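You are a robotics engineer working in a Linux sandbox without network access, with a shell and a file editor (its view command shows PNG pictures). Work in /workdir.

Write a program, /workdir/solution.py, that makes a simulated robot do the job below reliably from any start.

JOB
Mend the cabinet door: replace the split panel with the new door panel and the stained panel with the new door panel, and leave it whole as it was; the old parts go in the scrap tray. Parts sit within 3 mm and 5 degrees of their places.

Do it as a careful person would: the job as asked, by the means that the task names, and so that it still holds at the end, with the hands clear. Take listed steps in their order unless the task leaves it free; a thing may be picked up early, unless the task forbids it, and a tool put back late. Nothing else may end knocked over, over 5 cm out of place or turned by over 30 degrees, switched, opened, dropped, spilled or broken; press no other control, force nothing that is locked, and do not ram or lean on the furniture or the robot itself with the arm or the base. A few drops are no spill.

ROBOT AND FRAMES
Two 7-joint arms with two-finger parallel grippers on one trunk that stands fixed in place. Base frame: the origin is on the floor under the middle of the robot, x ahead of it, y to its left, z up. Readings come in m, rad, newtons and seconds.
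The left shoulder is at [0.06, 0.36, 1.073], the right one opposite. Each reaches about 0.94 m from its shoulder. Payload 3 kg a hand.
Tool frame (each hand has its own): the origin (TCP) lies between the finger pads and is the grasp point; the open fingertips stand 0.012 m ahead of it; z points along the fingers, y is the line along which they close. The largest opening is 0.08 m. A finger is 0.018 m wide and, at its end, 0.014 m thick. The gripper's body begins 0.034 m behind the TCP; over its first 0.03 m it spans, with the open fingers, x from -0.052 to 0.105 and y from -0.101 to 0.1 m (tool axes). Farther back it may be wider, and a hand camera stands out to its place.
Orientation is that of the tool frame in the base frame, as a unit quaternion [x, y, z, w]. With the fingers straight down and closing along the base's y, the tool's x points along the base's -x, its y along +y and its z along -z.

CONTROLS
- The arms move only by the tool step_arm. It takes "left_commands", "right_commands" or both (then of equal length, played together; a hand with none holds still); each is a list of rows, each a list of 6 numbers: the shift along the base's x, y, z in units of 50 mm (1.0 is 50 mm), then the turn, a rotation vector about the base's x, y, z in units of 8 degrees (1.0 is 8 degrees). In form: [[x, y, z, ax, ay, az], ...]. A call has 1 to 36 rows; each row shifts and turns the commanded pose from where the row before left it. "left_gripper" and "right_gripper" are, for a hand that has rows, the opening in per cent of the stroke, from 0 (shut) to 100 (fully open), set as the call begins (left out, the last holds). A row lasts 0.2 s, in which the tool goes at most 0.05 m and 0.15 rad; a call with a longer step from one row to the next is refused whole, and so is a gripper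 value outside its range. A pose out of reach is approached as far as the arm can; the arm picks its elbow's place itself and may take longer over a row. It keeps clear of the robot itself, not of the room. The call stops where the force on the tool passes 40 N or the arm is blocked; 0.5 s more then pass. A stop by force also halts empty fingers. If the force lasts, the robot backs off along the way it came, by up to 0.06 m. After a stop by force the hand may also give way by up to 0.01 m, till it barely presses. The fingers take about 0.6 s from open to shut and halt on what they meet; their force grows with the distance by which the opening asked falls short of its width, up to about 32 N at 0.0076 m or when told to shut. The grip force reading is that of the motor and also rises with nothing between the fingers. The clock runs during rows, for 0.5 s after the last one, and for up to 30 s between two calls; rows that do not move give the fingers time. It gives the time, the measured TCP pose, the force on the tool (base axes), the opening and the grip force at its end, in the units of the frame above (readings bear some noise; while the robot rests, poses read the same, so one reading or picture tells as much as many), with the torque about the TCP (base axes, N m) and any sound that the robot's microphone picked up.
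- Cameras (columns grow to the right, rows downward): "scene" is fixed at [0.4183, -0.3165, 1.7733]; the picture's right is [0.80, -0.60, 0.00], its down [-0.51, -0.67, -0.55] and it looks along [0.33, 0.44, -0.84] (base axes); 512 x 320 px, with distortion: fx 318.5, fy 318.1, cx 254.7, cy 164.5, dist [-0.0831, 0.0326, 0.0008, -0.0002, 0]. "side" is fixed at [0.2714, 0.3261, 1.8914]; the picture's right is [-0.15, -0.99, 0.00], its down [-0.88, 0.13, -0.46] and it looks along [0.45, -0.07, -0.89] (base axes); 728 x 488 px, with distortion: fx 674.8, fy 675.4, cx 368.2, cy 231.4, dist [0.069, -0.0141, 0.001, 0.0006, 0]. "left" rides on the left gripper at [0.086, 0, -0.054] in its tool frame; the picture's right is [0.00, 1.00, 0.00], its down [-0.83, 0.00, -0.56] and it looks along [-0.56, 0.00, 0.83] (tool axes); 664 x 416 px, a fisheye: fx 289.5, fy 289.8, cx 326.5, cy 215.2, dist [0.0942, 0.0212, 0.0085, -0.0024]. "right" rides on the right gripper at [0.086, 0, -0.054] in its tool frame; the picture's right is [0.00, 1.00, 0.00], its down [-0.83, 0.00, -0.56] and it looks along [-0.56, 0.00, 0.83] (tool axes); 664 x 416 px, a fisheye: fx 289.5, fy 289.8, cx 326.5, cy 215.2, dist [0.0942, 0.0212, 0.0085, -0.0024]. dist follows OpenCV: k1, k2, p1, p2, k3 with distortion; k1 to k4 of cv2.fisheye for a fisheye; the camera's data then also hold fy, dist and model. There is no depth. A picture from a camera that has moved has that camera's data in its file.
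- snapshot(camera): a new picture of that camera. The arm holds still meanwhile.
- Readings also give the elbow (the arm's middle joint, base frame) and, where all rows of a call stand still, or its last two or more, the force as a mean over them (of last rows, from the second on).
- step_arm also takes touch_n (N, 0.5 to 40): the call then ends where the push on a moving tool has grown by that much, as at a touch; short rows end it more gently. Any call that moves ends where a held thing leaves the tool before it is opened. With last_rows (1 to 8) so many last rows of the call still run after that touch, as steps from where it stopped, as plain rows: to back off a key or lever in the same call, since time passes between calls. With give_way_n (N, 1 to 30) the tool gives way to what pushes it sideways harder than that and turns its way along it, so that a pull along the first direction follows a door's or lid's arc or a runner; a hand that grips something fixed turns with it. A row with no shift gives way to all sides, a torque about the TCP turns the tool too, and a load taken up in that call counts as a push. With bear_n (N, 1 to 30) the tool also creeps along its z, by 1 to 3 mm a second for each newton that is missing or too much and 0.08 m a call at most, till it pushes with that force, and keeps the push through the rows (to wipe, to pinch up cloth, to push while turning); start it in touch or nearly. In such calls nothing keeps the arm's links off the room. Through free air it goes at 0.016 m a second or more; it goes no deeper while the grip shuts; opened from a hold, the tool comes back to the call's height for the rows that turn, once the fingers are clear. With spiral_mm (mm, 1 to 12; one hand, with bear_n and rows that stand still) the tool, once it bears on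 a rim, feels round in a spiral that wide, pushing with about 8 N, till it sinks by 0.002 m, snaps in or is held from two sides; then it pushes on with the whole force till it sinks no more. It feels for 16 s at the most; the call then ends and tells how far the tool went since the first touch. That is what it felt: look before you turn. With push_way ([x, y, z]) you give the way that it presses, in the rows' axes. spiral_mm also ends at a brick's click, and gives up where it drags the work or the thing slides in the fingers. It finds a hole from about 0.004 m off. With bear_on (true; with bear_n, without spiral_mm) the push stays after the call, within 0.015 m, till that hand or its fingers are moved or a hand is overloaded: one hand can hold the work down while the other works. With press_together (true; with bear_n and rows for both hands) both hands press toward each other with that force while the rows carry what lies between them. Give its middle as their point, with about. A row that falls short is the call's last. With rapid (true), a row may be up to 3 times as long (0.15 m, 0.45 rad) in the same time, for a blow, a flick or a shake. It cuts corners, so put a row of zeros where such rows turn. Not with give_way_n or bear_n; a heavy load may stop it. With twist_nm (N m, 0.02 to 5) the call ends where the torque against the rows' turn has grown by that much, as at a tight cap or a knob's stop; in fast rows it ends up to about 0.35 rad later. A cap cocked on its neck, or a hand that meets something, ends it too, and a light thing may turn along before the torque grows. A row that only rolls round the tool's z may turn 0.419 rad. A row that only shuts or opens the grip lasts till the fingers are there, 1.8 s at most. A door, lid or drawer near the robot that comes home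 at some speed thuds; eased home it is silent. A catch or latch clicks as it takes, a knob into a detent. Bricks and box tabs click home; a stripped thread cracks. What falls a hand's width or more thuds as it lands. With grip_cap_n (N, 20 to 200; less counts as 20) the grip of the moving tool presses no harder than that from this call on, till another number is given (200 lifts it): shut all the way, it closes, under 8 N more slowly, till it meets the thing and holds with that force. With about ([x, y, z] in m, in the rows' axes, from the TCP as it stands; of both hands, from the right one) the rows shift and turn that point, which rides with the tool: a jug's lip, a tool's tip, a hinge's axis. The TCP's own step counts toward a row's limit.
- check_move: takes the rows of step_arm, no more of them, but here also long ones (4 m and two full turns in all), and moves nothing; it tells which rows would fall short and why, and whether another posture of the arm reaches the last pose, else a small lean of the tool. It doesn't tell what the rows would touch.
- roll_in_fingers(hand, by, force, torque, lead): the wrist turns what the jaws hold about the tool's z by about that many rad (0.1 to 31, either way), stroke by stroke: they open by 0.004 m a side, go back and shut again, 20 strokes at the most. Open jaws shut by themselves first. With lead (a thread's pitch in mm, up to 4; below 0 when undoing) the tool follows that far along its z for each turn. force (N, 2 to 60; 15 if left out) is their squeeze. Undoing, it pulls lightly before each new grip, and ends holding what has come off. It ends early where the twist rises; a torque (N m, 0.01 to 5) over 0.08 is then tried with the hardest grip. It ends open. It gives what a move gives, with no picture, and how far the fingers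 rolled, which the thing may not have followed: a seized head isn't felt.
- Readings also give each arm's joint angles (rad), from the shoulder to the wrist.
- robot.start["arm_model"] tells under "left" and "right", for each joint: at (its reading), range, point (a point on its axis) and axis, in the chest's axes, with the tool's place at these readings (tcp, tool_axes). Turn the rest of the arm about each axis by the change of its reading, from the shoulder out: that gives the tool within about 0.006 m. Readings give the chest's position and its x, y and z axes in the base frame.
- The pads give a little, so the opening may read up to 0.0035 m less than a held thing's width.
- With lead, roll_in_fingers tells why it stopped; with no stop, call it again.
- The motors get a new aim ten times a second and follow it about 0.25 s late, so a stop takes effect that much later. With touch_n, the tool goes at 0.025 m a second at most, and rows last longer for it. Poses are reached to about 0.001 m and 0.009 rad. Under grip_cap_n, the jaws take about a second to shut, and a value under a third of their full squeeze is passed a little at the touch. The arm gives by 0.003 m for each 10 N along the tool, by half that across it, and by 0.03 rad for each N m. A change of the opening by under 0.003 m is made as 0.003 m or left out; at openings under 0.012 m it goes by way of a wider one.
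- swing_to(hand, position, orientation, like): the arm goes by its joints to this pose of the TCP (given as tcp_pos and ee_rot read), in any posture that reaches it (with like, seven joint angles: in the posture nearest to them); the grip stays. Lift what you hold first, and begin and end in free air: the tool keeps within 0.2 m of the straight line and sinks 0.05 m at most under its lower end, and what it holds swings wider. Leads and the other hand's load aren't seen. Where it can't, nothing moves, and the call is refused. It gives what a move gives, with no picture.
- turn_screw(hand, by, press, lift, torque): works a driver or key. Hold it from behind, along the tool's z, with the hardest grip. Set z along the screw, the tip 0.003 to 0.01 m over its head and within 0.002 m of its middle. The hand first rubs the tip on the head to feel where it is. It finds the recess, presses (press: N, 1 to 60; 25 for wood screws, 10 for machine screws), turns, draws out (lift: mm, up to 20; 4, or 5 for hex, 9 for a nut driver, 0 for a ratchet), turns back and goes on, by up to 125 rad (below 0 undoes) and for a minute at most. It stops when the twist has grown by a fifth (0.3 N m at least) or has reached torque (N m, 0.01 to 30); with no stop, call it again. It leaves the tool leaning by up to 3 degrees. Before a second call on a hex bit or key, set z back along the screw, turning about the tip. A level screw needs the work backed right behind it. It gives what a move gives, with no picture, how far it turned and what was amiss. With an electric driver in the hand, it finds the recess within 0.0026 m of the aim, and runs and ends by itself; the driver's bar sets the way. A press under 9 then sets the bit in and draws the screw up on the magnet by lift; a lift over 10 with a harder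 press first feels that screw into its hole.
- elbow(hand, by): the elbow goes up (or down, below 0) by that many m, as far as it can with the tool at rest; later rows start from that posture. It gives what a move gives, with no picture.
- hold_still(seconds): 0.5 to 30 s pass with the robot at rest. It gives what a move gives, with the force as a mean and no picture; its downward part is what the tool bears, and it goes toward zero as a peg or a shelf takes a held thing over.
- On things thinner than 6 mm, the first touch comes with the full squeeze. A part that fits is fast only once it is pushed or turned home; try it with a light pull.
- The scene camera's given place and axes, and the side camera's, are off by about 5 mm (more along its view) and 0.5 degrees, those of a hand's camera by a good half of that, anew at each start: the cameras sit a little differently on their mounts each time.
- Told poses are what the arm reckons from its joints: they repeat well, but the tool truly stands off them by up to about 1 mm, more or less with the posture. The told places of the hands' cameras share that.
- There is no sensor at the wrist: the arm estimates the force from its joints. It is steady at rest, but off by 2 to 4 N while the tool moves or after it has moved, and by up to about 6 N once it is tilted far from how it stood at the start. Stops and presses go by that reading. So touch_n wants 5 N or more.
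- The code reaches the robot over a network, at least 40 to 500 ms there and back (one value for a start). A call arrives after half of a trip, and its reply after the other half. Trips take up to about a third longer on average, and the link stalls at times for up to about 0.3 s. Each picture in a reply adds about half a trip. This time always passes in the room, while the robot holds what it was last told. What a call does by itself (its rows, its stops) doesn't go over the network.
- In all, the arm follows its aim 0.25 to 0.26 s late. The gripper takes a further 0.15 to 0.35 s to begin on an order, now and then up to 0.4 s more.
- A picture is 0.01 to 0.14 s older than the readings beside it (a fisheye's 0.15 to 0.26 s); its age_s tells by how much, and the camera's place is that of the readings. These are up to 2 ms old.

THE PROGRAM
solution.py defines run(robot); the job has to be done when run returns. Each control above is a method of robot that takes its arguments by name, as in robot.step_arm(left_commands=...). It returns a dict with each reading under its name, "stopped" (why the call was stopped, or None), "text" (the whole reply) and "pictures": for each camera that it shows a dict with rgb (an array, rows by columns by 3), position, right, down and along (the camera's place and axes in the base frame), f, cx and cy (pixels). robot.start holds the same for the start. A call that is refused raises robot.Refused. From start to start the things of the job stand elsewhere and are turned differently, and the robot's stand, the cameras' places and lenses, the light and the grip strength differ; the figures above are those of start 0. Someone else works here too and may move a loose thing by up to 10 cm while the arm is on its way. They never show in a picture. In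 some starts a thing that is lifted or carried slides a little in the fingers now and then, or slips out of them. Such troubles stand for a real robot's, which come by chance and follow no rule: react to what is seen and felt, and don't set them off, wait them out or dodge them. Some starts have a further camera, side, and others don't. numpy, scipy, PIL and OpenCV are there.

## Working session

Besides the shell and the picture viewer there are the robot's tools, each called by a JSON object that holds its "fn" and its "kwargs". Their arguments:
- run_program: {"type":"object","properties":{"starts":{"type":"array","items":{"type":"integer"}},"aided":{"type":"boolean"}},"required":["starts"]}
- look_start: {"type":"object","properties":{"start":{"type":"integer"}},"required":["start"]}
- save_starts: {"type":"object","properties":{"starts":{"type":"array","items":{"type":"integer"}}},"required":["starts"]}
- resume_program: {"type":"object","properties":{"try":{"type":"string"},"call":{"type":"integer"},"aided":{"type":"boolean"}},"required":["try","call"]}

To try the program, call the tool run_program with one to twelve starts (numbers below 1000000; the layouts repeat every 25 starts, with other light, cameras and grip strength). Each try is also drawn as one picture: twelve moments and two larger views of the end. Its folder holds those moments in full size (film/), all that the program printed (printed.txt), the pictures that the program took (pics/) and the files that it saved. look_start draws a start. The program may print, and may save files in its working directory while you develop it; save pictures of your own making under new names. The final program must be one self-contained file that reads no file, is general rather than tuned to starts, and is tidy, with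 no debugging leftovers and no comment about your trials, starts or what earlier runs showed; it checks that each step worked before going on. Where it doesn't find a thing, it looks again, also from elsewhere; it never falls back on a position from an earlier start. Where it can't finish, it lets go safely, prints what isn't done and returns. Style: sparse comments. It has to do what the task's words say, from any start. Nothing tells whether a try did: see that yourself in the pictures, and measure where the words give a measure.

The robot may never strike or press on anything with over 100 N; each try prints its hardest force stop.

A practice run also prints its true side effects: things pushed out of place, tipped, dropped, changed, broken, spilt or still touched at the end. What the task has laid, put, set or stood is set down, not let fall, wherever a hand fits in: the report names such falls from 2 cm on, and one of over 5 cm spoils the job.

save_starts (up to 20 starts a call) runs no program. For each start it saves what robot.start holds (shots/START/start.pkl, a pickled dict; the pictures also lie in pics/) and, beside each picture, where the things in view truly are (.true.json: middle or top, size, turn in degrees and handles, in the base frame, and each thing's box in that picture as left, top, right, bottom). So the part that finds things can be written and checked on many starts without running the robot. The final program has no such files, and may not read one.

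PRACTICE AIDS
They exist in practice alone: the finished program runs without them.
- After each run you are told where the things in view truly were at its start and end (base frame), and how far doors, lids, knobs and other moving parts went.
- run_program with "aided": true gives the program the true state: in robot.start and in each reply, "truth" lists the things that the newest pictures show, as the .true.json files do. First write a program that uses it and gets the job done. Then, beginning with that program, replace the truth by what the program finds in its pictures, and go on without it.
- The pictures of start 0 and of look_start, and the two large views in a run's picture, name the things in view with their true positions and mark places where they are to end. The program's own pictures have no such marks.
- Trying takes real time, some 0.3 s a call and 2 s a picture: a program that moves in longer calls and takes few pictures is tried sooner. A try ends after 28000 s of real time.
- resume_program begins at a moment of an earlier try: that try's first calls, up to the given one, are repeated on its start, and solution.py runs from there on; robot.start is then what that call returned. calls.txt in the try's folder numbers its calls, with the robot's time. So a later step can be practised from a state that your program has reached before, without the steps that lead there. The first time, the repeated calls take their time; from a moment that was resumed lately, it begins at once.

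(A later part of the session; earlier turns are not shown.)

```bash
cd /workdir && cat src/b_vision.py src/dbg.py
```

```text
# ---------------------------------------------------------------- pictures

BENCH_RGB = np.array([105.0, 127.0, 102.0])
WOODS = ["pale", "jig", "tan", "tray"]
ALIKE = {"red": ["red", "brown"], "brown": ["red", "brown"], "bench": WOODS + ["red", "brown"]}
METRIC = np.repeat([0.001, np.pi / 180], 3)


def above(value, limit, width):
    return np.clip(0.5 + (value - limit) / (2 * width), 0, 1)


def likeness(rgb, colour):
    """How much balanced pixels look like a material, from 0 to 1."""
    r, g, b = np.moveaxis(np.log(rgb + 4), -1, 0)
    rg, gb, light = r - g, g - b, rgb[..., 1] / BENCH_RGB[1]
    if colour == "bench":
        return above(-rg, 0.06, 0.04) * above(gb, 0.07, 0.04)
    if colour == "red":
        return above(rg, 0.37, 0.06) * above(gb + 0.4 * np.minimum(light, 1), 0.53, 0.06)
    if colour == "brown":
        shade = np.maximum(0.5 - light, 0)
        return (above(rg + 0.3 * shade, 0.13, 0.06) * above(0.3 * shade - gb, -0.40, 0.06)
                * above(rg - gb + 0.9 * shade, -0.09, 0.05) * above(-light, -0.85, 0.1))
    if colour == "pale":
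        return above(rg, -0.03, 0.04) * above(-rg - gb, -0.5, 0.06) * above(gb, 0.08, 0.05) * above(light, 0.5, 0.1)
    if colour == "tan":
        return above(rg + gb, 0.5, 0.06) * above(-rg, -0.39, 0.05) * above(gb - rg, 0.05, 0.05)
    if colour == "wood":
        return above(rg, -0.03, 0.04) * above(-rg, -0.39, 0.05) * above(gb, 0.08, 0.05) * above(light, 0.45, 0.1)
    if colour == "tray":
        return above(rg, -0.07, 0.04) * above(-rg, -0.24, 0.05) * above(light, 0.6, 0.15)
    return above(-light, -0.62, 0.15) * above(-np.hypot(rg, gb), -0.2, 0.06)


class View:
    """A hand camera's picture, with both hands as they stood."""

    def __init__(self, picture, mount, gap, others):
        self.picture, self.mount, self.others = picture, mount, others
        self.told = shift(*picture["position"])
        self.told[:3, :3] = Rotation.from_matrix(
            np.column_stack([picture[k] for k in ("right", "down", "along")])).as_matrix()
        self.tool = self.told @ inv(CAMERA)
        self.hands = hand_things(self.tool, gap)
        raw = cv2.GaussianBlur(np.asarray(picture["rgb"], np.float32), (0, 0), 0.7)
        self.size = np.array(raw.shape[1::-1])
        bench = raw[likeness(raw, "bench") > 0.9]
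        gain = BENCH_RGB / np.median(bench, axis=0) if len(bench) > 3000 else np.ones(3)
        self.rgb = raw * gain.astype(np.float32)
        self.maps = {}

    @property
    def pose(self):
        return self.told @ self.mount.pose

    def _radius(self, angle):
        return angle * np.polyval(np.r_[self.picture["dist"][::-1], 1], angle ** 2)

    def pixels(self, local):
        c = self.picture
        r = np.hypot(local[..., 0], local[..., 1]) + 1e-12
        scale = self._radius(np.minimum(np.arctan2(r, local[..., 2]), 1.5)) / r
        return np.stack([c["cx"] + c["f"] * scale * local[..., 0], c["cy"] + c["fy"] * scale * local[..., 1]], -1)

    def project(self, points):
        return self.pixels(carry(inv(self.pose), points))

    def rays(self, pixels):
        c = self.picture
        xy = (pixels - [c["cx"], c["cy"]]) / [c["f"], c["fy"]]
        table = np.linspace(0, 1.5, 600)
        angle = np.interp(np.linalg.norm(xy, axis=-1), self._radius(table), table)[..., None]
        return np.concatenate([unit(xy) * np.sin(angle), np.cos(angle)], -1) @ self.pose[:3, :3].T

    def covers(self, pixels, margin=0):
        c = self.picture
        return (((pixels > margin) & (pixels < self.size - 1 - margin)).all(-1)
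                & (np.linalg.norm(pixels - [c["cx"], c["cy"]], axis=-1) < 1.15 * c["f"]))

    def sample(self, pixels):
        return cv2.remap(self.rgb, pixels.astype(np.float32), None, cv2.INTER_LINEAR, borderMode=cv2.BORDER_REPLICATE)

    def map(self, colour):
        if colour not in self.maps:
            self.maps[colour] = likeness(self.rgb, colour)
        return self.maps[colour]

    def backdrop(self, things):
        """For every third pixel, the range and the colour of the known thing that it shows."""
        rows, columns = (np.arange(1, n + 2, 3) for n in self.size[::-1])
        found = cast(self.pose[:3, 3], self.rays(lattice(rows, columns)[:, ::-1]), self.hands + self.others + things)
        return [a.reshape(len(rows), -1) for a in found]

    def outline(self, thing, scene):
        """Points of a thing's visible outline, in its own axes, with their outward normals in the picture."""
        edges = np.concatenate([s.edges for s in thing.solids])
        eye = carry(inv(thing.pose), self.pose[:3, 3])
        facing = np.einsum("nkj,nj->nk", edges[:, 2:], eye - edges[:, 0]) > 0
        edges = edges[facing[:, 0] != facing[:, 1]]
        at, ahead, out = (self.project(carry(thing.pose, edges[:, 0] + d))
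                          for d in (0, 1e-4 * edges[:, 1], 1e-4 * (edges[:, 2] + edges[:, 3])))
        normals = unit(ahead - at)[:, ::-1] * [1, -1]
        normals *= np.sign(np.sum(normals * (out - at), 1))[:, None]
        keep = self.covers(at, 4)
        points, at, normals = edges[keep, 0], at[keep], normals[keep]
        things = [t for t in self.hands + self.others + scene if t is not thing] + [thing]
        rays = self.rays(np.r_[at - 1.5 * normals, at + 2 * normals, at + 0.3 * normals])
        ranges, colours = (a.reshape(3, -1) for a in cast(self.pose[:3, 3], rays, things))
        own, reach = thing.solids[0].colour, np.linalg.norm(points - eye, axis=1)
        keep = (colours[0] == own) & (colours[1:] != own).all(0) & (ranges[1:] > reach - 0.003).all(0)
        return points[keep], normals[keep]

    def borders(self, pixels, normals, colour, reach):
        """Where, along each normal, the colour ends; and whether such a place was found."""
        steps = np.arange(-reach - 2.5, reach + 2.6, 0.5)
        line = pixels[:, None] + steps[:, None] * normals[:, None]
        aside = 1.2 * normals[:, None, ::-1] * [1, -1]
        rgb = (self.sample(line - aside) + self.sample(line) + self.sample(line + aside)) / 3
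        own = likeness(rgb, colour)
        slope = np.linalg.norm(rgb[:, 2:] - rgb[:, :-2], axis=-1)
        before, peak, after = slope[:, 3:-5], slope[:, 4:-4], slope[:, 5:-3]
        change = np.maximum(own[:, 2:-8], own[:, :-10]) - np.minimum(own[:, 8:-2], own[:, 10:])
        if colour == "pale":  # On other pale wood a panel shows by being lighter.
            light = np.log(rgb.sum(-1) + 1)
            change = np.maximum(change, own[:, :-10] * np.clip(4 * (light[:, 2:-8] - light[:, 8:-2]), 0, 0.5))
        strong = np.minimum(4 + 0.1 * rgb[:, 5:-5].mean(-1), 15)
        merit = np.minimum(peak / strong, 1) * change * (peak >= before) * (peak > after) * (peak > 3)
        best = (merit * np.exp(-0.7 * (steps[5:-5] / reach) ** 2)).argmax(1)
        a, b, c, merit = (m[np.arange(len(best)), best] for m in (before, peak, after, merit))
        return steps[5:-5][best] + 0.25 * np.clip((a - c) / (a - 2 * b + c - 1e-9), -1, 1), merit > 0.15


def fit(pairs, free, scene, reaches=(8, 5, 3, 2, 2)):
    """Move the free things (and camera mounts) till the outlines match the pictures.

    pairs lists (view, thing); free gives each movable a spread (mm and degrees, own axes).
    Returns, for each pair, how many outline points matched and how many were in view.
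    """
    movers = list(free)
    first = [m.pose for m in movers]
    spread = np.concatenate([free[m] * METRIC for m in movers])
    x = np.zeros(len(spread))

    def place(x):
        for mover, pose, six in zip(movers, first, (x * spread).reshape(-1, 6)):
            mover.pose = pose @ nudge(six)

    for reach in reaches:
        marks, tally = [], []
        for view, thing in pairs:
            points, normals = view.outline(thing, scene)
            if len(points):
                at = view.project(carry(thing.pose, points))
                offsets, found = view.borders(at, normals, thing.solids[0].colour, reach)
                marks.append((view, thing, points[found], normals[found], (np.sum(at * normals, 1) + offsets)[found]))
            tally.append((np.sum(found & (abs(offsets) < 1.2)) if len(points) else 0, len(points)))
        if not marks:
            break

        def misses(x):
            place(x)
            return np.concatenate([np.sum(v.project(carry(t.pose, p)) * n, 1) - goal for v, t, p, n, goal in marks])

        miss = misses(x)
        slopes = np.column_stack([(misses(x + d) - miss) / 0.01 if s else 0 * miss
                                  for d, s in zip(0.01 * np.eye(len(x)), spread)])
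        step = np.zeros(len(x))
        for scale in (reach, reach / 2, reach / 3, reach / 4):
            weighted = slopes.T / (1 + ((miss + slopes @ step) / scale) ** 2) ** 2 / 2
            step = -np.linalg.solve(weighted @ slopes + np.eye(len(x)), weighted @ miss + x)
        x = x + step
        place(x)
    return np.array(tally)


def agreement(views, limits, pattern, poses):
    """How well the pictures bear a pattern out at each pose, from -1 to 1.

    A pattern lists (points, colour, sign): the points should, or should not, show that colour.
    limits give, for each view and colour, how far off a point may lie and still tell something.
    """
    scores = []
    for points, colour, sign in pattern:
        world = points @ poses[:, :3, :3].transpose(0, 2, 1) + poses[:, None, :3, 3]
        total, count = 0, 0.15 * len(points)
        for view, limit in zip(views, limits):
            local = carry(inv(view.pose), world)
            pixels = view.pixels(local)
            u, v = np.moveaxis(np.clip(pixels.round(), 0, view.size - 1).astype(int), -1, 0)
            seen = view.covers(pixels) & (np.linalg.norm(local, axis=-1) < limit[colour][v // 3, u // 3])
            total = total + (seen * (2 * view.map(colour)[v, u] - 1)).sum(1)
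            count = count + seen.sum(1)
        scores.append(sign * total / count)
    return (np.mean(scores, 0) + np.min(scores, 0)) / 2


def search(views, scene, pattern, spots, turns, spread, count=3):
    """The best few distinct poses for a pattern, from spots and turns that lie about spread (mm, degrees) apart."""
    limits = []
    for ranges, colours in (view.backdrop(scene) for view in views):
        limits.append({c: minimum_filter(np.where(np.isin(colours, ALIKE.get(c, WOODS)), 0, ranges + 0.008), 3)
                       for _, c, _ in pattern})

    def rate(pattern, poses):
        return np.concatenate([agreement(views, limits, pattern, part)
                               for part in np.array_split(poses, len(poses) // 2000 + 1)])

    points, colour, _ = pattern[0]
    poses = np.tile(np.eye(4), (len(spots), 1, 1))
    poses[:, :3, 3] = spots
    scores = rate([(points[np.argsort(np.linalg.norm(points[:, :2], axis=1))[:5]], colour, 1)], poses)
    keep = np.argsort(-scores)[:np.clip(np.sum(scores > -0.6), 1, 120000 // len(turns))]
    poses = (poses[keep, None] @ np.array(turns)).reshape(-1, 4, 4)
    scores = rate(pattern, poses)

    def near(poses, pose, scale):
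        gaps = abs(poses - pose)
        return ((gaps[..., :3, 3].max(-1) < scale * spread[0] / 1000)
                & (gaps[..., :3, :3].max((-1, -2)) < scale * np.radians(spread[5])))

    found, chance = [], np.random.default_rng(0)
    for _ in range(count + 5):
        pose = poses[scores.argmax()]
        scores[near(poses, pose, 1.5)] = -2
        for scale in np.geomspace(0.6, 0.08, 9):
            steps = np.r_[np.zeros((1, 6)), chance.normal(0, scale, (120, 6))] * spread * METRIC
            trials = np.tile(pose, (len(steps), 1, 1))
            trials[:, :3, :3] = Rotation.from_rotvec(steps[:, 3:]).as_matrix() @ pose[:3, :3]
            trials[:, :3, 3] += steps[:, :3]
            trial = rate(pattern, trials)
            pose = trials[trial.argmax()]
        found.append((trial.max(), pose))
    distinct = []
    for score, pose in sorted(found, key=lambda f: -f[0]):
        if score > 0.3 and not any(near(other, pose, 1) for other in distinct):
            distinct.append(pose)
    return distinct[:count]


def mesh(x, y, z):
    return lattice(*[np.linspace(*span) if isinstance(span, tuple) else span for span in (x, y, z)])


def ring(x, y, z, count=9):
    along = np.linspace(-1, 1, count)
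    return np.r_[lattice((-x, x), along * y, z), lattice(along * x, (-y, y), z)]


DOOR_PATTERN = [
    (np.r_[mesh(0, (-0.165, 0.165, 12), [-0.068, 0.069]), mesh(0, [-0.159, -0.05, 0.05, 0.159], (-0.04, 0.04, 4))], "red", 1),
    (mesh(0, np.add.outer([-PITCH, 0, PITCH], [-0.02, 0.02]).ravel(), (-0.025, 0.025, 3)), "red", -1),
    (np.r_[mesh(0, [-0.2, 0.2], (-0.06, 0.08, 6)), mesh(0.02, (-0.17, 0.17, 10), 0.108)], "red", -1)]
TRAY_PATTERN = [(np.r_[mesh((-0.06, 0.06, 3), (-0.075, 0.075, 3), 0.01), ring(0.082, 0.1, 0.028, 6)], "tray", 1),
                (ring(0.112, 0.13, 0.02), "bench", 1)]
STAND_PATTERN = [(mesh([-0.047, -0.012, 0.012, 0.047], (-0.047, 0.047, 5), [0.01, 0.042]), "wood", 1),
                 (np.r_[ring(0.075, 0.075, 0.01), ring(0.1, 0.1, 0.01, 5)], "bench", 1)]
PEG_PATTERN = [(np.r_[mesh((-0.015, -0.003, 3), (-0.004, 0.004, 3), 0), mesh((0.004, 0.017, 5), 0, 0)], "brown", 1),
               (np.r_[mesh((-0.016, 0.02, 6), [-0.013, 0.013], 0), mesh((0.012, 0.02, 3), [-0.008, 0.008], 0),
                      mesh([-0.029, 0.028], (-0.005, 0.005, 3), 0)], "brown", -1)]
RAIL_PATTERN = [(mesh(0, (-0.172, 0.172, 25), 0), "red", 1),
                (np.r_[mesh([-0.04, 0.04], (-0.17, 0.17, 6), 0), mesh([-0.004, 0.004], [-0.205, -0.195, 0.195, 0.205], 0)], "red", -1)]
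PANEL_PATTERN = [(mesh((-0.048, 0.048, 5), (-0.037, 0.037, 5), 0), "pale", 1), (ring(0.066, 0.054, 0, 6), "pale", -1)]


def turns(headings, axis="x", angles=(0,), spins=(0,)):
    return [turn("z", h) @ turn(axis, a) @ turn("z", s) for h, a, s in product(headings, angles, spins)]


# For each kind of thing: its pattern, the turns and the spread to search by, and its poses in the pattern's axes.
SEARCHES = [
    (TRAY, TRAY_PATTERN, turns(range(-90, 90, 10)), (15, 15, 0, 0, 0, 10), [np.eye(4)]),
    (STAND, STAND_PATTERN, turns(range(-45, 45, 10)), (15, 15, 0, 0, 0, 10), turns((0, 90))),
    (PEG, PEG_PATTERN, turns(range(0, 360, 20)), (4, 4, 0, 0, 0, 20), [np.eye(4)]),
    (RAIL, RAIL_PATTERN, turns(range(-90, 90, 5), "x", range(-30, 31, 6)), (12, 12, 12, 4, 4, 5),
     turns([0], "y", range(0, 360, 45))),
    (PANEL, PANEL_PATTERN, turns(range(0, 180, 15)) + turns(range(0, 360, 20), "y", range(18, 91, 18), range(0, 180, 45)),
     (14, 14, 14, 15, 15, 18), [turn("y", 90)])]


def marking(view, panel):
    """The share of a panel's face that is darker than the wood beside it."""
    face = mesh(-0.006, (-0.028, 0.028, 57), (-0.036, 0.036, 73))
    light = view.sample(view.project(carry(panel.pose, face)).reshape(57, 73, 2)).sum(-1)
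    beside = np.minimum(np.maximum.accumulate(light), np.maximum.accumulate(light[::-1])[::-1])
    return np.mean(light < 0.85 * beside)


# ---- development only
import pickle as _pk, sys as _sys, os as _os
_LOG = []
def note(*a):
    with open('log.txt', 'a') as f: print(*a, file=f)

_call = Cell.call
def _dbg_call(self, control, **a):
    r = _call(self, control, **a)
    fr = _sys._getframe(1); names = []
    while fr and len(names) < 6:
        n = fr.f_code.co_name
        if n not in ('call', 'run', '<listcomp>'): names.append('%s:%d' % (n, fr.f_lineno) if len(names) else n)
        if n == 'run': break
        fr = fr.f_back
    e = dict(r); e['where'] = names; e['control'] = control; e['args'] = a
    e['mounts'] = (self.left.mount.pose.copy(), self.right.mount.pose.copy())
    with open('log.pkl', 'ab') as f: _pk.dump(e, f)
    _LOG.append(1)
    if control != 'snapshot':
        h = 'right' if 'right_commands' in a or a.get('hand') == 'right' else 'left'
        extra = [l[:110] for l in r['text'].split('\n') if not l.startswith(('left', 'right', 'chest', 'clock', 'stops so'))]
        note('#%d %.0fs' % (len(_LOG), r['clock']), '<'.join(names[1:4]), h[0], r[h + '_tcp_pos'], 'F', r[h + '_contact_force'], 'g', r[h + '_finger_gap'], *extra)
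    return r
Cell.call = _dbg_call
np.set_printoptions(suppress=True, linewidth=200)
def mm(T):
    s = six_of(T); return np.r_[s[:3] * 1000, np.degrees(s[3:])].round(1)
```

```bash
cd /workdir && cat src/d_scene.py src/e_hand.py
```

```text
# ---------------------------------------------------------------- the bench as seen

ALONG = turn("z", -90) @ DOWN
PARK = shift(0.36, -0.26, 1.12) @ turn("z", 20) @ turn("y", -20) @ DOWN
MOUNT_SPREAD = (3, 3, 4, 0.4, 0.4, 0.4)


def share(tally):
    matched, seen = np.sum(tally, 0)
    return matched / (seen + 10)


def best_fit(thing, poses, fitter, enough=1.0):
    """Fit a thing from each of some poses, and leave it where the fit scored best. Gives that score."""
    best = 0, thing.pose
    for tried, thing.pose in enumerate(poses, 1):
        best = max(best, (fitter(), thing.pose), key=lambda found: found[0])
        if best[0] > enough - 0.002 * tried:
            break
    score, thing.pose = best
    return score


class Scene:
    """What stands on the bench, kept up to date from pictures, and the moves among it."""

    def __init__(self, robot):
        cell = Cell(robot)
        self.arm, self.eye = cell.left, cell.right
        self.door = np.eye(4)
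        self.frame = Thing(FRAME, np.eye(4))
        self.rail = Thing(RAIL, RAIL_SEAT, self.frame)
        self.pegs = [Thing(PEG, seat, self.frame) for seat in PEG_SEATS]
        self.panels = [Thing(PANEL, seat, self.frame) for seat in PANEL_SEATS]
        self.things = [self.frame, Thing(JIG, np.eye(4), self.frame), self.rail, *self.pegs, *self.panels]
        self.tray, self.stand = Thing(TRAY, np.eye(4)), Thing(STAND, np.eye(4))
        self.spares = [Thing(PANEL, seat, self.stand) for seat in STAND_SEATS]
        self.held, self.held_gap = None, 0

    @property
    def bench(self):
        return level(self.door) @ shift(z=TABLE_Z)

    def without(self, *things):
        return [t for t in self.things if t not in things]

    # Moving

    def room_at(self, tool, gap, ignore=()):
        """The gap between the scene and the hand at a pose."""
        return room(hand_things(tool, gap), self.without(self.held, *ignore) + [Thing(BENCH, self.bench)])

    def room_for(self, part, pose):
        return room([Thing(part.solids, pose)], self.without(part))

    def clear_height(self, part, pose, margin=0.02):
        """How far a part has to rise from a pose to be clear of everything."""
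        return next((z for z in np.arange(margin, 0.25, 0.005) if self.room_for(part, raised(pose, z)) > margin), 0.25)

    def go(self, goal, opening=None):
        """Take the hand and its load to a goal, by the lowest way that is clear."""
        arm, start = self.arm, self.arm.aim

        def spare(tool):
            hand = self.room_at(tool, max(arm.gap, opening or 0))
            return min(hand, self.room_for(self.held, tool @ self.held.local) - 0.01) if self.held else hand

        def clear(first, last, ends):
            poses = arm.route(first, [last])
            between = (blend(a, b, k) for a, b in zip(poses, poses[1:])
                       for k in np.linspace(0, 1, int(np.dot(apart(a, b), (70, 0.15))) + 2))
            return all(spare(T) > min([0.015] + [gap - 0.002 + 0.2 * apart(T, end)[0] for gap, end in ends]) for T in between)

        path = [goal]
        if not clear(start, goal, [(spare(T), T) for T in (start, goal)]):
            for z in np.arange(max(start[2, 3], goal[2, 3]), max(start[2, 3], goal[2, 3], 1.12) + 0.001, 0.015):
                path = [raised(start, z - start[2, 3]), raised(goal, z - goal[2, 3]), goal]
                if clear(*path[:2], []):
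                    break
        arrived = arm.travel(*path, opening=opening)
        if not arrived:
            arm.move(raised(arm.aim, 0.03), pace=0.01)
        self.check_grip()
        if not arrived:
            raise Miss("the arm did not get where it was sent")

    def check_grip(self):
        part = self.held
        if part and self.arm.gap < 0.003:
            self.lose(part)
            raise Miss("a part slipped out of the fingers")
        if part and part.solids is PANEL and self.arm.gap < 0.008 < self.held_gap:
            part.pose = raised(part.pose, -0.025)  # It has slid till it hangs by its thin rim.
            self.held_gap = self.arm.gap

    def lose(self, part):
        part.rest_on(None)
        self.held, self.things = None, self.without(part)

    # Seeing

    def door_pairs(self, views):
        return [(v, t) for v in views for t in [self.frame] + [self.rail] * (self.rail.base is self.frame)]

    def look(self):
        """A picture from the working hand, with the door's pose refreshed from it."""
        view = self.arm.look()
        self.frame.pose = self.door
        fit(self.door_pairs([view]), {self.frame: (0.8, 0.8, 0.4, 0, 0.1, 0.1)}, self.things, (4, 3, 2))
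        return view

    def look_at_front(self, y=0.0, distance=0.12):
        self.go(self.door @ shift(-distance, y, 0.16) @ turn("y", -30) @ DOWN, 0.08)
        return self.look()

    def find_door(self):
        spots = mesh((0.55, 0.91, 25), (-0.1, 0.65, 51), (0.78, 0.9, 9))
        for x, y, yaw in (0.55, 0.3, 0), (0.45, 0.15, 0), (0.45, 0.45, 0), (0.5, 0.3, -25):
            if self.arm.travel(shift(x, y, 1.08) @ turn("z", yaw) @ DOWN, opening=0.08):
                view = self.arm.look()
                for self.frame.pose in search([view], [], DOOR_PATTERN, spots, turns(range(-30, 31, 10)), (15, 15, 15, 0, 0, 10)):
                    tally = fit(self.door_pairs([view]), {self.frame: (15, 15, 15, 0, 0, 3)}, self.things, (16, 12, 8, 5, 3, 2))
                    if share(tally) > 0.55:
                        return view
        raise Trouble("the door was not found")

    def calibrate(self):
        """Fit the door and the cameras' mounts to views from several sides."""
        arm, eye = self.arm, self.eye
        eye.travel(PARK)
        views = [self.find_door()]
        for place in (shift(-0.12, 0, 0.16) @ turn("y", -30) @ DOWN, shift(-0.05, -0.08, 0.17) @ turn("z", 70) @ DOWN,
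                      shift(0, 0, 0.17) @ ALONG, shift(-0.05, 0.08, 0.17) @ turn("z", -70) @ DOWN, None):
            pairs = self.door_pairs(views) + [(views[0], finger) for finger in views[0].hands[:2]]
            tally = fit(pairs, {self.frame: (8, 8, 8, 0, 0, 2), arm.mount: MOUNT_SPREAD}, self.things, (14, 10, 6, 4, 3, 2))
            self.door = self.frame.pose
            if place is not None:
                self.go(self.door @ place)
                views.append(arm.look())
        note('calib', round(share(tally), 2))
        if share(tally) < 0.6:
            raise Miss("the door does not look as it should")
        views.append(eye.look())
        fit([(views[-1], t) for t in [self.frame, self.rail] + views[-1].hands[:2]], {eye.mount: MOUNT_SPREAD},
            self.things, (16, 12, 8, 5, 3, 2))
        return views

    def riders(self, thing):
        return [thing] + [t for t in self.spares if t.base is thing]

    def match(self, thing, views, spread=(8, 8, 0.5, 0, 0, 6)):
        """Fit a thing from where it is thought to be (spread in base axes); how well its outline bears that out."""
        base, foot, riders = thing.base, Thing([], shift(*thing.pose[:3, 3])), self.riders(thing)
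        thing.rest_on(foot)
        tally = fit([(v, t) for v in views for t in riders], {foot: spread}, self.without(*riders) + riders, (12, 8, 5, 3, 2, 2))
        thing.rest_on(base)
        return share(tally)

    def berths(self, part):
        """Poses that a dropped part may have fallen into, where its colour alone does not give it away."""
        door = self.frame.pose
        if part.solids is PEG:
            return [door @ PEG_SEATS[self.pegs.index(part)] @ shift(-out) for out in (0, 0.005, 0.01, 0.015)]
        if part.solids is RAIL:
            return [raised(door @ RAIL_SEAT, z) for z in (0, 0.02, 0.04)]
        poses = [raised(door @ seat, z) for seat, z in product(PANEL_SEATS, (0, 0.05, 0.1))]
        poses += [self.stand.pose @ seat @ shift(y=y) for seat, y in product(STAND_SEATS, (-0.015, 0, 0.015))]
        if part in self.panels:
            poses += [self.tray.pose @ shift(x, y, 0.014) @ turn("z", yaw) @ turn("y", 90)
                      for x, y, yaw in product((-0.024, 0, 0.024), (-0.048, -0.024, 0, 0.024, 0.048), range(0, 180, 30))]
        return [pose for pose in poses if room([Thing(PANEL, pose)], [t for t in self.without(part) if t.solids is PANEL
                                                                      and t.base is not self.tray]) > 0]

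    def locate(self, thing, views):
        """Search the views for a thing. False leaves its pose as it was."""
        before, others = thing.pose, self.without(*self.riders(thing))
        pattern, rotations, spread, twists = next(how for solids, *how in SEARCHES if solids is thing.solids)
        step, floor, tumbles = spread[0] / 1000, self.bench[2, 3], spread[2] > 0
        spots = lattice(np.arange(0.52, 0.94, step), np.arange(-0.35, 0.85, step),
                        floor + (np.arange(0.006, 0.21, step) if tumbles else 0))
        if thing.solids is PEG:
            drops = cast(np.array([0, 0, 1000]), unit(spots - [0, 0, 1000]), [t for t in others if t.solids in (JIG, TRAY, STAND)])[0]
            spots[:, 2] = np.maximum(floor, 1000 - drops) + PEG_REST
        guesses = [pose @ twist for pose in search(views, others, pattern, spots, rotations, spread) for twist in twists]
        guesses += self.berths(thing) if thing not in (self.tray, self.stand) else []
        score = best_fit(thing, guesses, lambda: self.match(thing, views, (8, 8, 8, 8, 8, 8) if tumbles else (8, 8, 0.5, 0, 0, 6)))
        note('locate', thing.solids[0].colour, len(views), round(score, 2), mm(thing.pose))
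        if score < 0.55:
            thing.pose = before
        return score >= 0.55

    def hunt(self, thing):
        """Look for a thing from one place after another, beginning where it was last seen."""
        last = np.clip(carry(inv(self.bench), thing.pose[:3, 3])[1], -0.25, 0.3)
        self.things, views = self.without(*self.riders(thing)), []
        for x, y, yaw in [(-0.1, last, 0), (-0.08, last - 0.1, 70), (-0.05, last + 0.05, -80), (0.05, 0.8 * last, -90),
                          (-0.1, 0.28, 0), (0.03, 0.3, -90), (-0.1, 0, 0), (0.03, -0.12, -90), (-0.1, -0.28, 0)]:
            self.go(self.bench @ shift(x, y, 0.3) @ turn("z", yaw) @ DOWN, None if self.held else 0.08)
            views.append(self.look())
            if (len(views) > 2 or thing.solids not in (RAIL, PANEL)) and self.locate(thing, views):
                self.things += self.riders(thing)
                return
        raise Trouble("a part is nowhere to be seen")

    def find(self, thing):
        if thing not in self.things:
            self.hunt(thing)

    def approach(self, thing, hover):
        """Go to hover(), a pose and an opening that depend on the thing, till a picture from there confirms the thing."""
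        for _ in range(4):
            before = thing.pose
            self.go(*hover())
            view = self.look()
            score = 1 if thing is self.frame else self.match(thing, [view])
            distance, angle = apart(before, thing.pose)
            note('match', thing.solids[0].colour, round(score, 2), round(distance * 1000, 1), round(angle, 1))
            if score < 0.58:
                self.hunt(thing)
            elif distance < 0.008 and angle < 9:
                return view
        raise Miss("a part does not stay where it was seen")

    def survey(self, attempt):
        """Find the door, the stand and the tray."""
        self.things = self.without(self.tray, *self.riders(self.stand))
        views = self.calibrate()
        self.go(self.bench @ shift(-0.05, 0.29, 0.29) @ DOWN)
        above_stand = self.look()
        for thing, seen_in, side in (self.stand, [views[0], above_stand], 0.3), (self.tray, [views[0], views[3], views[-1]], -0.35):
            thing.pose = self.bench @ shift(y=side)
            if self.locate(thing, seen_in):
                self.things += self.riders(thing)
            self.find(thing)

    def gauge(self, views):
        """Measure how the held part sits in the fingers; how well the last view bears that out."""
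        part, start, tool = self.held, self.held.pose, self.arm.pose
        if part.solids is PEG:
            spread, guesses = (3, 0.4, 3, 0, 6, 0.7), lattice(0, (0, 0.003), (0, -12, 12))
        else:
            spread = (0.3, 6, 6, 5, 0.4, 0.4)
            guesses = lattice((0, -0.014, 0.014, -0.028, 0.028), (0, 0.01, -0.01, 0.02), (0, -8, 8, -20, 20, -35, 35))
        poses = [tool @ shift(aside, 0, out) @ turn("y", tip) @ inv(tool) @ start
                 for aside, out, tip in sorted(guesses, key=lambda g: np.dot(abs(g), (1, 0.5, 0.001)))]
        score = best_fit(part, poses, lambda: share(fit([(v, part) for v in views], {part: spread}, self.things, (7, 5, 3, 2, 2))[-1:]), 0.75)
        note('gauge', round(score, 2), mm(inv(start) @ part.pose))
        if score < 0.4:
            part.pose = start
        return score >= 0.4

    def inspect(self, attempt):
        """Measure the held part against the door, with the other hand's camera in front."""
        height = self.held.pose[2, 3] - self.door[2, 3] + 0.115
        place = shift(-0.18, -0.12 - 0.03 * (attempt % 2), height) @ turn("z", 25) @ turn("y", -35) @ DOWN
        self.eye.travel(level(self.door) @ place)
        views = [self.look(), self.eye.look()]
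        self.eye.travel(PARK)
        self.arm.update()
        self.check_grip()
        self.arm.pose = views[0].tool
        fit([(views[1], t) for t in [self.frame] + views[1].hands[:2]], {self.eye.mount: (1.5, 1.5, 1.5, 0.3, 0.3, 0.3)}, self.things)
        if not self.gauge(views):
            raise Miss("the held part cannot be made out")


# ---------------------------------------------------------------- handling

FINGERTIP = 0.0135
SPARE = 0.022
PEG_GRIP = shift(-0.0125, 0, 0.003) @ DOWN


def grips_from_top(top, width, depths, offsets, tilts):
    """Grips on the faces of an upright part, as (tool pose, width), the deepest and straightest first."""
    def cost(choice):
        depth, offset, tilt, yaw = choice
        return -250 * depth + 50 * abs(offset) + abs(tilt - 0.1) / 15 + yaw / 400

    return [(turn("z", yaw) @ shift(0, offset, top - depth) @ turn("x", tilt) @ ALONG, width)
            for depth, offset, tilt, yaw in sorted(product(depths, offsets, tilts, (0, 180)), key=cost)]


def peg_grip(yaw, tilt):
    """A grip on a lying peg. A slanting one squares the peg up as the fingers shut."""
    slant, tip = abs(np.sin(np.radians(yaw))), np.radians(tilt)
    x, width = (-0.0125, 0.0148) if slant < 0.1 else (-0.009, 0.023) if slant < 0.9 else (0.0005, 0.04)
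    return shift(x, 0, FINGERTIP * np.cos(tip) + 0.009 * abs(np.sin(tip)) - PEG_REST) @ turn("z", yaw) @ turn("y", tilt) @ DOWN, width


PEG_GRIPS = [peg_grip(yaw, tilt) for tilt in (0, -30, 30, -45, 45) for yaw in (0, 180, 90, -90, 30, -30, 150, -150, 50, -50, 130, -130)]
RAIL_GRIPS = grips_from_top(0.0205, 0.021, (0.025, 0.018, 0.012), (0, 0.03, -0.03), (0, 20, -20))
PANEL_GRIPS = grips_from_top(PANEL_HALF[2], 0.012, (0.027, 0.023, 0.018, 0.012), (0, 0.012, -0.012, 0.02, -0.02), (0, 12, 20, -12))


class Handler(Scene):
    """Picking parts up and putting them down."""

    def suits(self, tool, gap, ignore=(), stretch=0.71, margin=0.001):
        return all(self.arm.reaches(T, stretch) and self.room_at(T, gap, ignore) > margin
                   for T in (tool, tool @ shift(z=-0.02), tool @ shift(z=-0.05)))

    def choose(self, part, seat=None):
        """The best grip that is clear and within reach where the part lies, and at its seat if one is given."""
        if part.solids is PEG:
            if part.base is self.frame:
                return PEG_GRIP, 0.0145
            grips = PEG_GRIPS
        else:
            grips = RAIL_GRIPS if part.solids is RAIL else PANEL_GRIPS
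            twins = turns((0, 180), "x", (0, 180) if part.solids is PANEL else (0,))
            part.pose = max((part.pose @ twin for twin in twins), key=lambda T: 4 * T[2, 2] - 2 * T[0, 2] + T[0, 0] + T[2, 0])
        for (stretch, margin), (grip, width) in product(((0.69, 0.004), (0.708, 0.004), (0.708, 0.002)), grips):
            if self.suits(part.pose @ grip, width + SPARE, [part], stretch, 0.002) and (seat is None or any(
                    self.suits(self.door @ seat @ T @ grip, width + SPARE, [part], margin=margin) for T in turns((0, 180)))):
                return grip, width
        raise Trouble("a part lies where the fingers cannot take it")

    def grasp(self, part, seat=None):
        def hover():
            grip, width = self.choose(part, seat)
            return part.pose @ grip @ shift(z=-0.065), width + SPARE

        arm = self.arm
        self.find(part)
        view = self.approach(part.base or part, hover)
        if part.base is self.stand and share(fit([(view, part)], {part: (0.7, 5, 0.5, 0, 0.7, 0.7)}, self.things)) < 0.35:
            self.lose(part)
            raise Miss("a new panel is not in the stand")
        if part.base is self.frame and part.solids is PEG:
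            self.standing_out(part, view)
        grip, width = self.choose(part, seat)
        tool = part.pose @ grip
        note('grip', mm(grip @ inv(ALONG)), width)
        arm.travel(tool @ shift(z=-0.04), pace=0.01, opening=width + SPARE)
        if arm.move(tool, pace=0.004, touch_n=9):
            if abs(arm.grip(0) - width) < 0.003:
                part.base, part.local, self.held, self.held_gap = arm, inv(grip), part, arm.gap
                return
            if arm.gap < 0.003:
                self.lose(part)
        arm.grip(width + SPARE)
        arm.travel(tool @ shift(z=-0.065), pace=0.01)
        raise Miss("the fingers missed the part")

    def pick(self, part, seat=None):
        """Have a part in the hand, clear of everything."""
        if self.held is not part:
            self.grasp(part, seat)
            if not self.shove(raised(part.pose, self.clear_height(part, part.pose)), pace=0.006):
                raise Miss("a part caught as it was lifted")

    def shove(self, *goals, **options):
        """Move the held part through some poses. True if nothing stopped it."""
        done = self.arm.move(*[goal @ inv(self.held.local) for goal in goals], **options)
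        self.check_grip()
        return done

    def bring(self, goal):
        local = self.held.local
        self.go(goal @ inv(local))
        if self.held.local is not local:
            self.go(goal @ inv(self.held.local))

    def let_go(self, base=None):
        self.held.rest_on(base)
        self.held = None
        self.arm.grip(self.arm.gap + SPARE)
        self.arm.travel(self.arm.aim @ shift(z=-0.06), pace=0.01)

    def resting_places(self, part):
        if part.solids is PANEL:
            return [self.stand.pose @ seat @ T for T in turns((0, 180)) for seat in STAND_SEATS]
        if part.solids is RAIL:
            return [self.bench @ shift(-0.123, y, 0.021) @ T for T in turns((0, 180)) for y in (0, -0.03, 0.03, -0.06, 0.06, -0.09, 0.09)]
        side = SIDES[self.pegs.index(part)]
        return [self.bench @ shift(x, side * y, PEG_REST) for x in (-0.08, -0.122) for y in (0.12, 0.08, 0.16, 0.05, 0.2)]

    def set_down(self):
        """Put the held part on the first of its resting places that is free."""
        part, arm = self.held, self.arm

        def tool_at(place):
            tool = place @ inv(part.local)
            return raised(tool, max(0, self.bench[2, 3] + FINGERTIP - tool[2, 3]))

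        for place in self.resting_places(part):
            if self.room_for(part, place) < (0.0005 if part.solids is PANEL else 0.004) or not self.suits(tool_at(place), arm.gap + SPARE):
                continue
            above = raised(place, self.clear_height(part, place))
            self.bring(above)
            if part.solids is not PANEL:
                self.gauge([self.look()])
            tool = tool_at(place)
            if arm.move(above @ inv(part.local), raised(tool, 0.01), pace=0.005, touch_n=8):
                arm.move(tool, pace=0.002, touch_n=7)
            self.check_grip()
            if arm.pose[2, 3] > tool[2, 3] + 0.004:
                self.shove(above, pace=0.005)
                continue
            self.let_go()
            part.pose = place
            score = self.match(part, [self.look()])
            note('match set', round(score, 2), mm(inv(place) @ part.pose))
            if score < 0.5:
                self.hunt(part)
            return
        raise Trouble("there is no free place to put a part down")

    def standing_out(self, peg, view):
        """How far a peg in the door stands out of its seat."""
        seat = PEG_SEATS[self.pegs.index(peg)]
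        score = best_fit(peg, self.berths(peg), lambda: share(fit([(view, peg)], {peg: (3, 0, 0, 0, 0, 0)}, self.things)))
        note('peg out', round(score, 2), mm(inv(seat) @ peg.local)[0])
        if score < 0.3:
            self.lose(peg)
            raise Miss("a peg is not in its hole")
        return seat[0, 3] - peg.local[0, 3]

    def stand_down(self):
        """Put down whatever is held, and take the hand away."""
        arm = self.arm
        with suppress(Trouble):
            if self.held:
                self.set_down()
        with suppress(Trouble):
            if self.held:
                arm.move(raised(arm.aim, self.bench[2, 3] - arm.aim[2, 3]), pace=0.004, touch_n=6)
                self.let_go()
            arm.travel(raised(arm.aim, max(0, 1.08 - arm.aim[2, 3])), pace=0.02)
```

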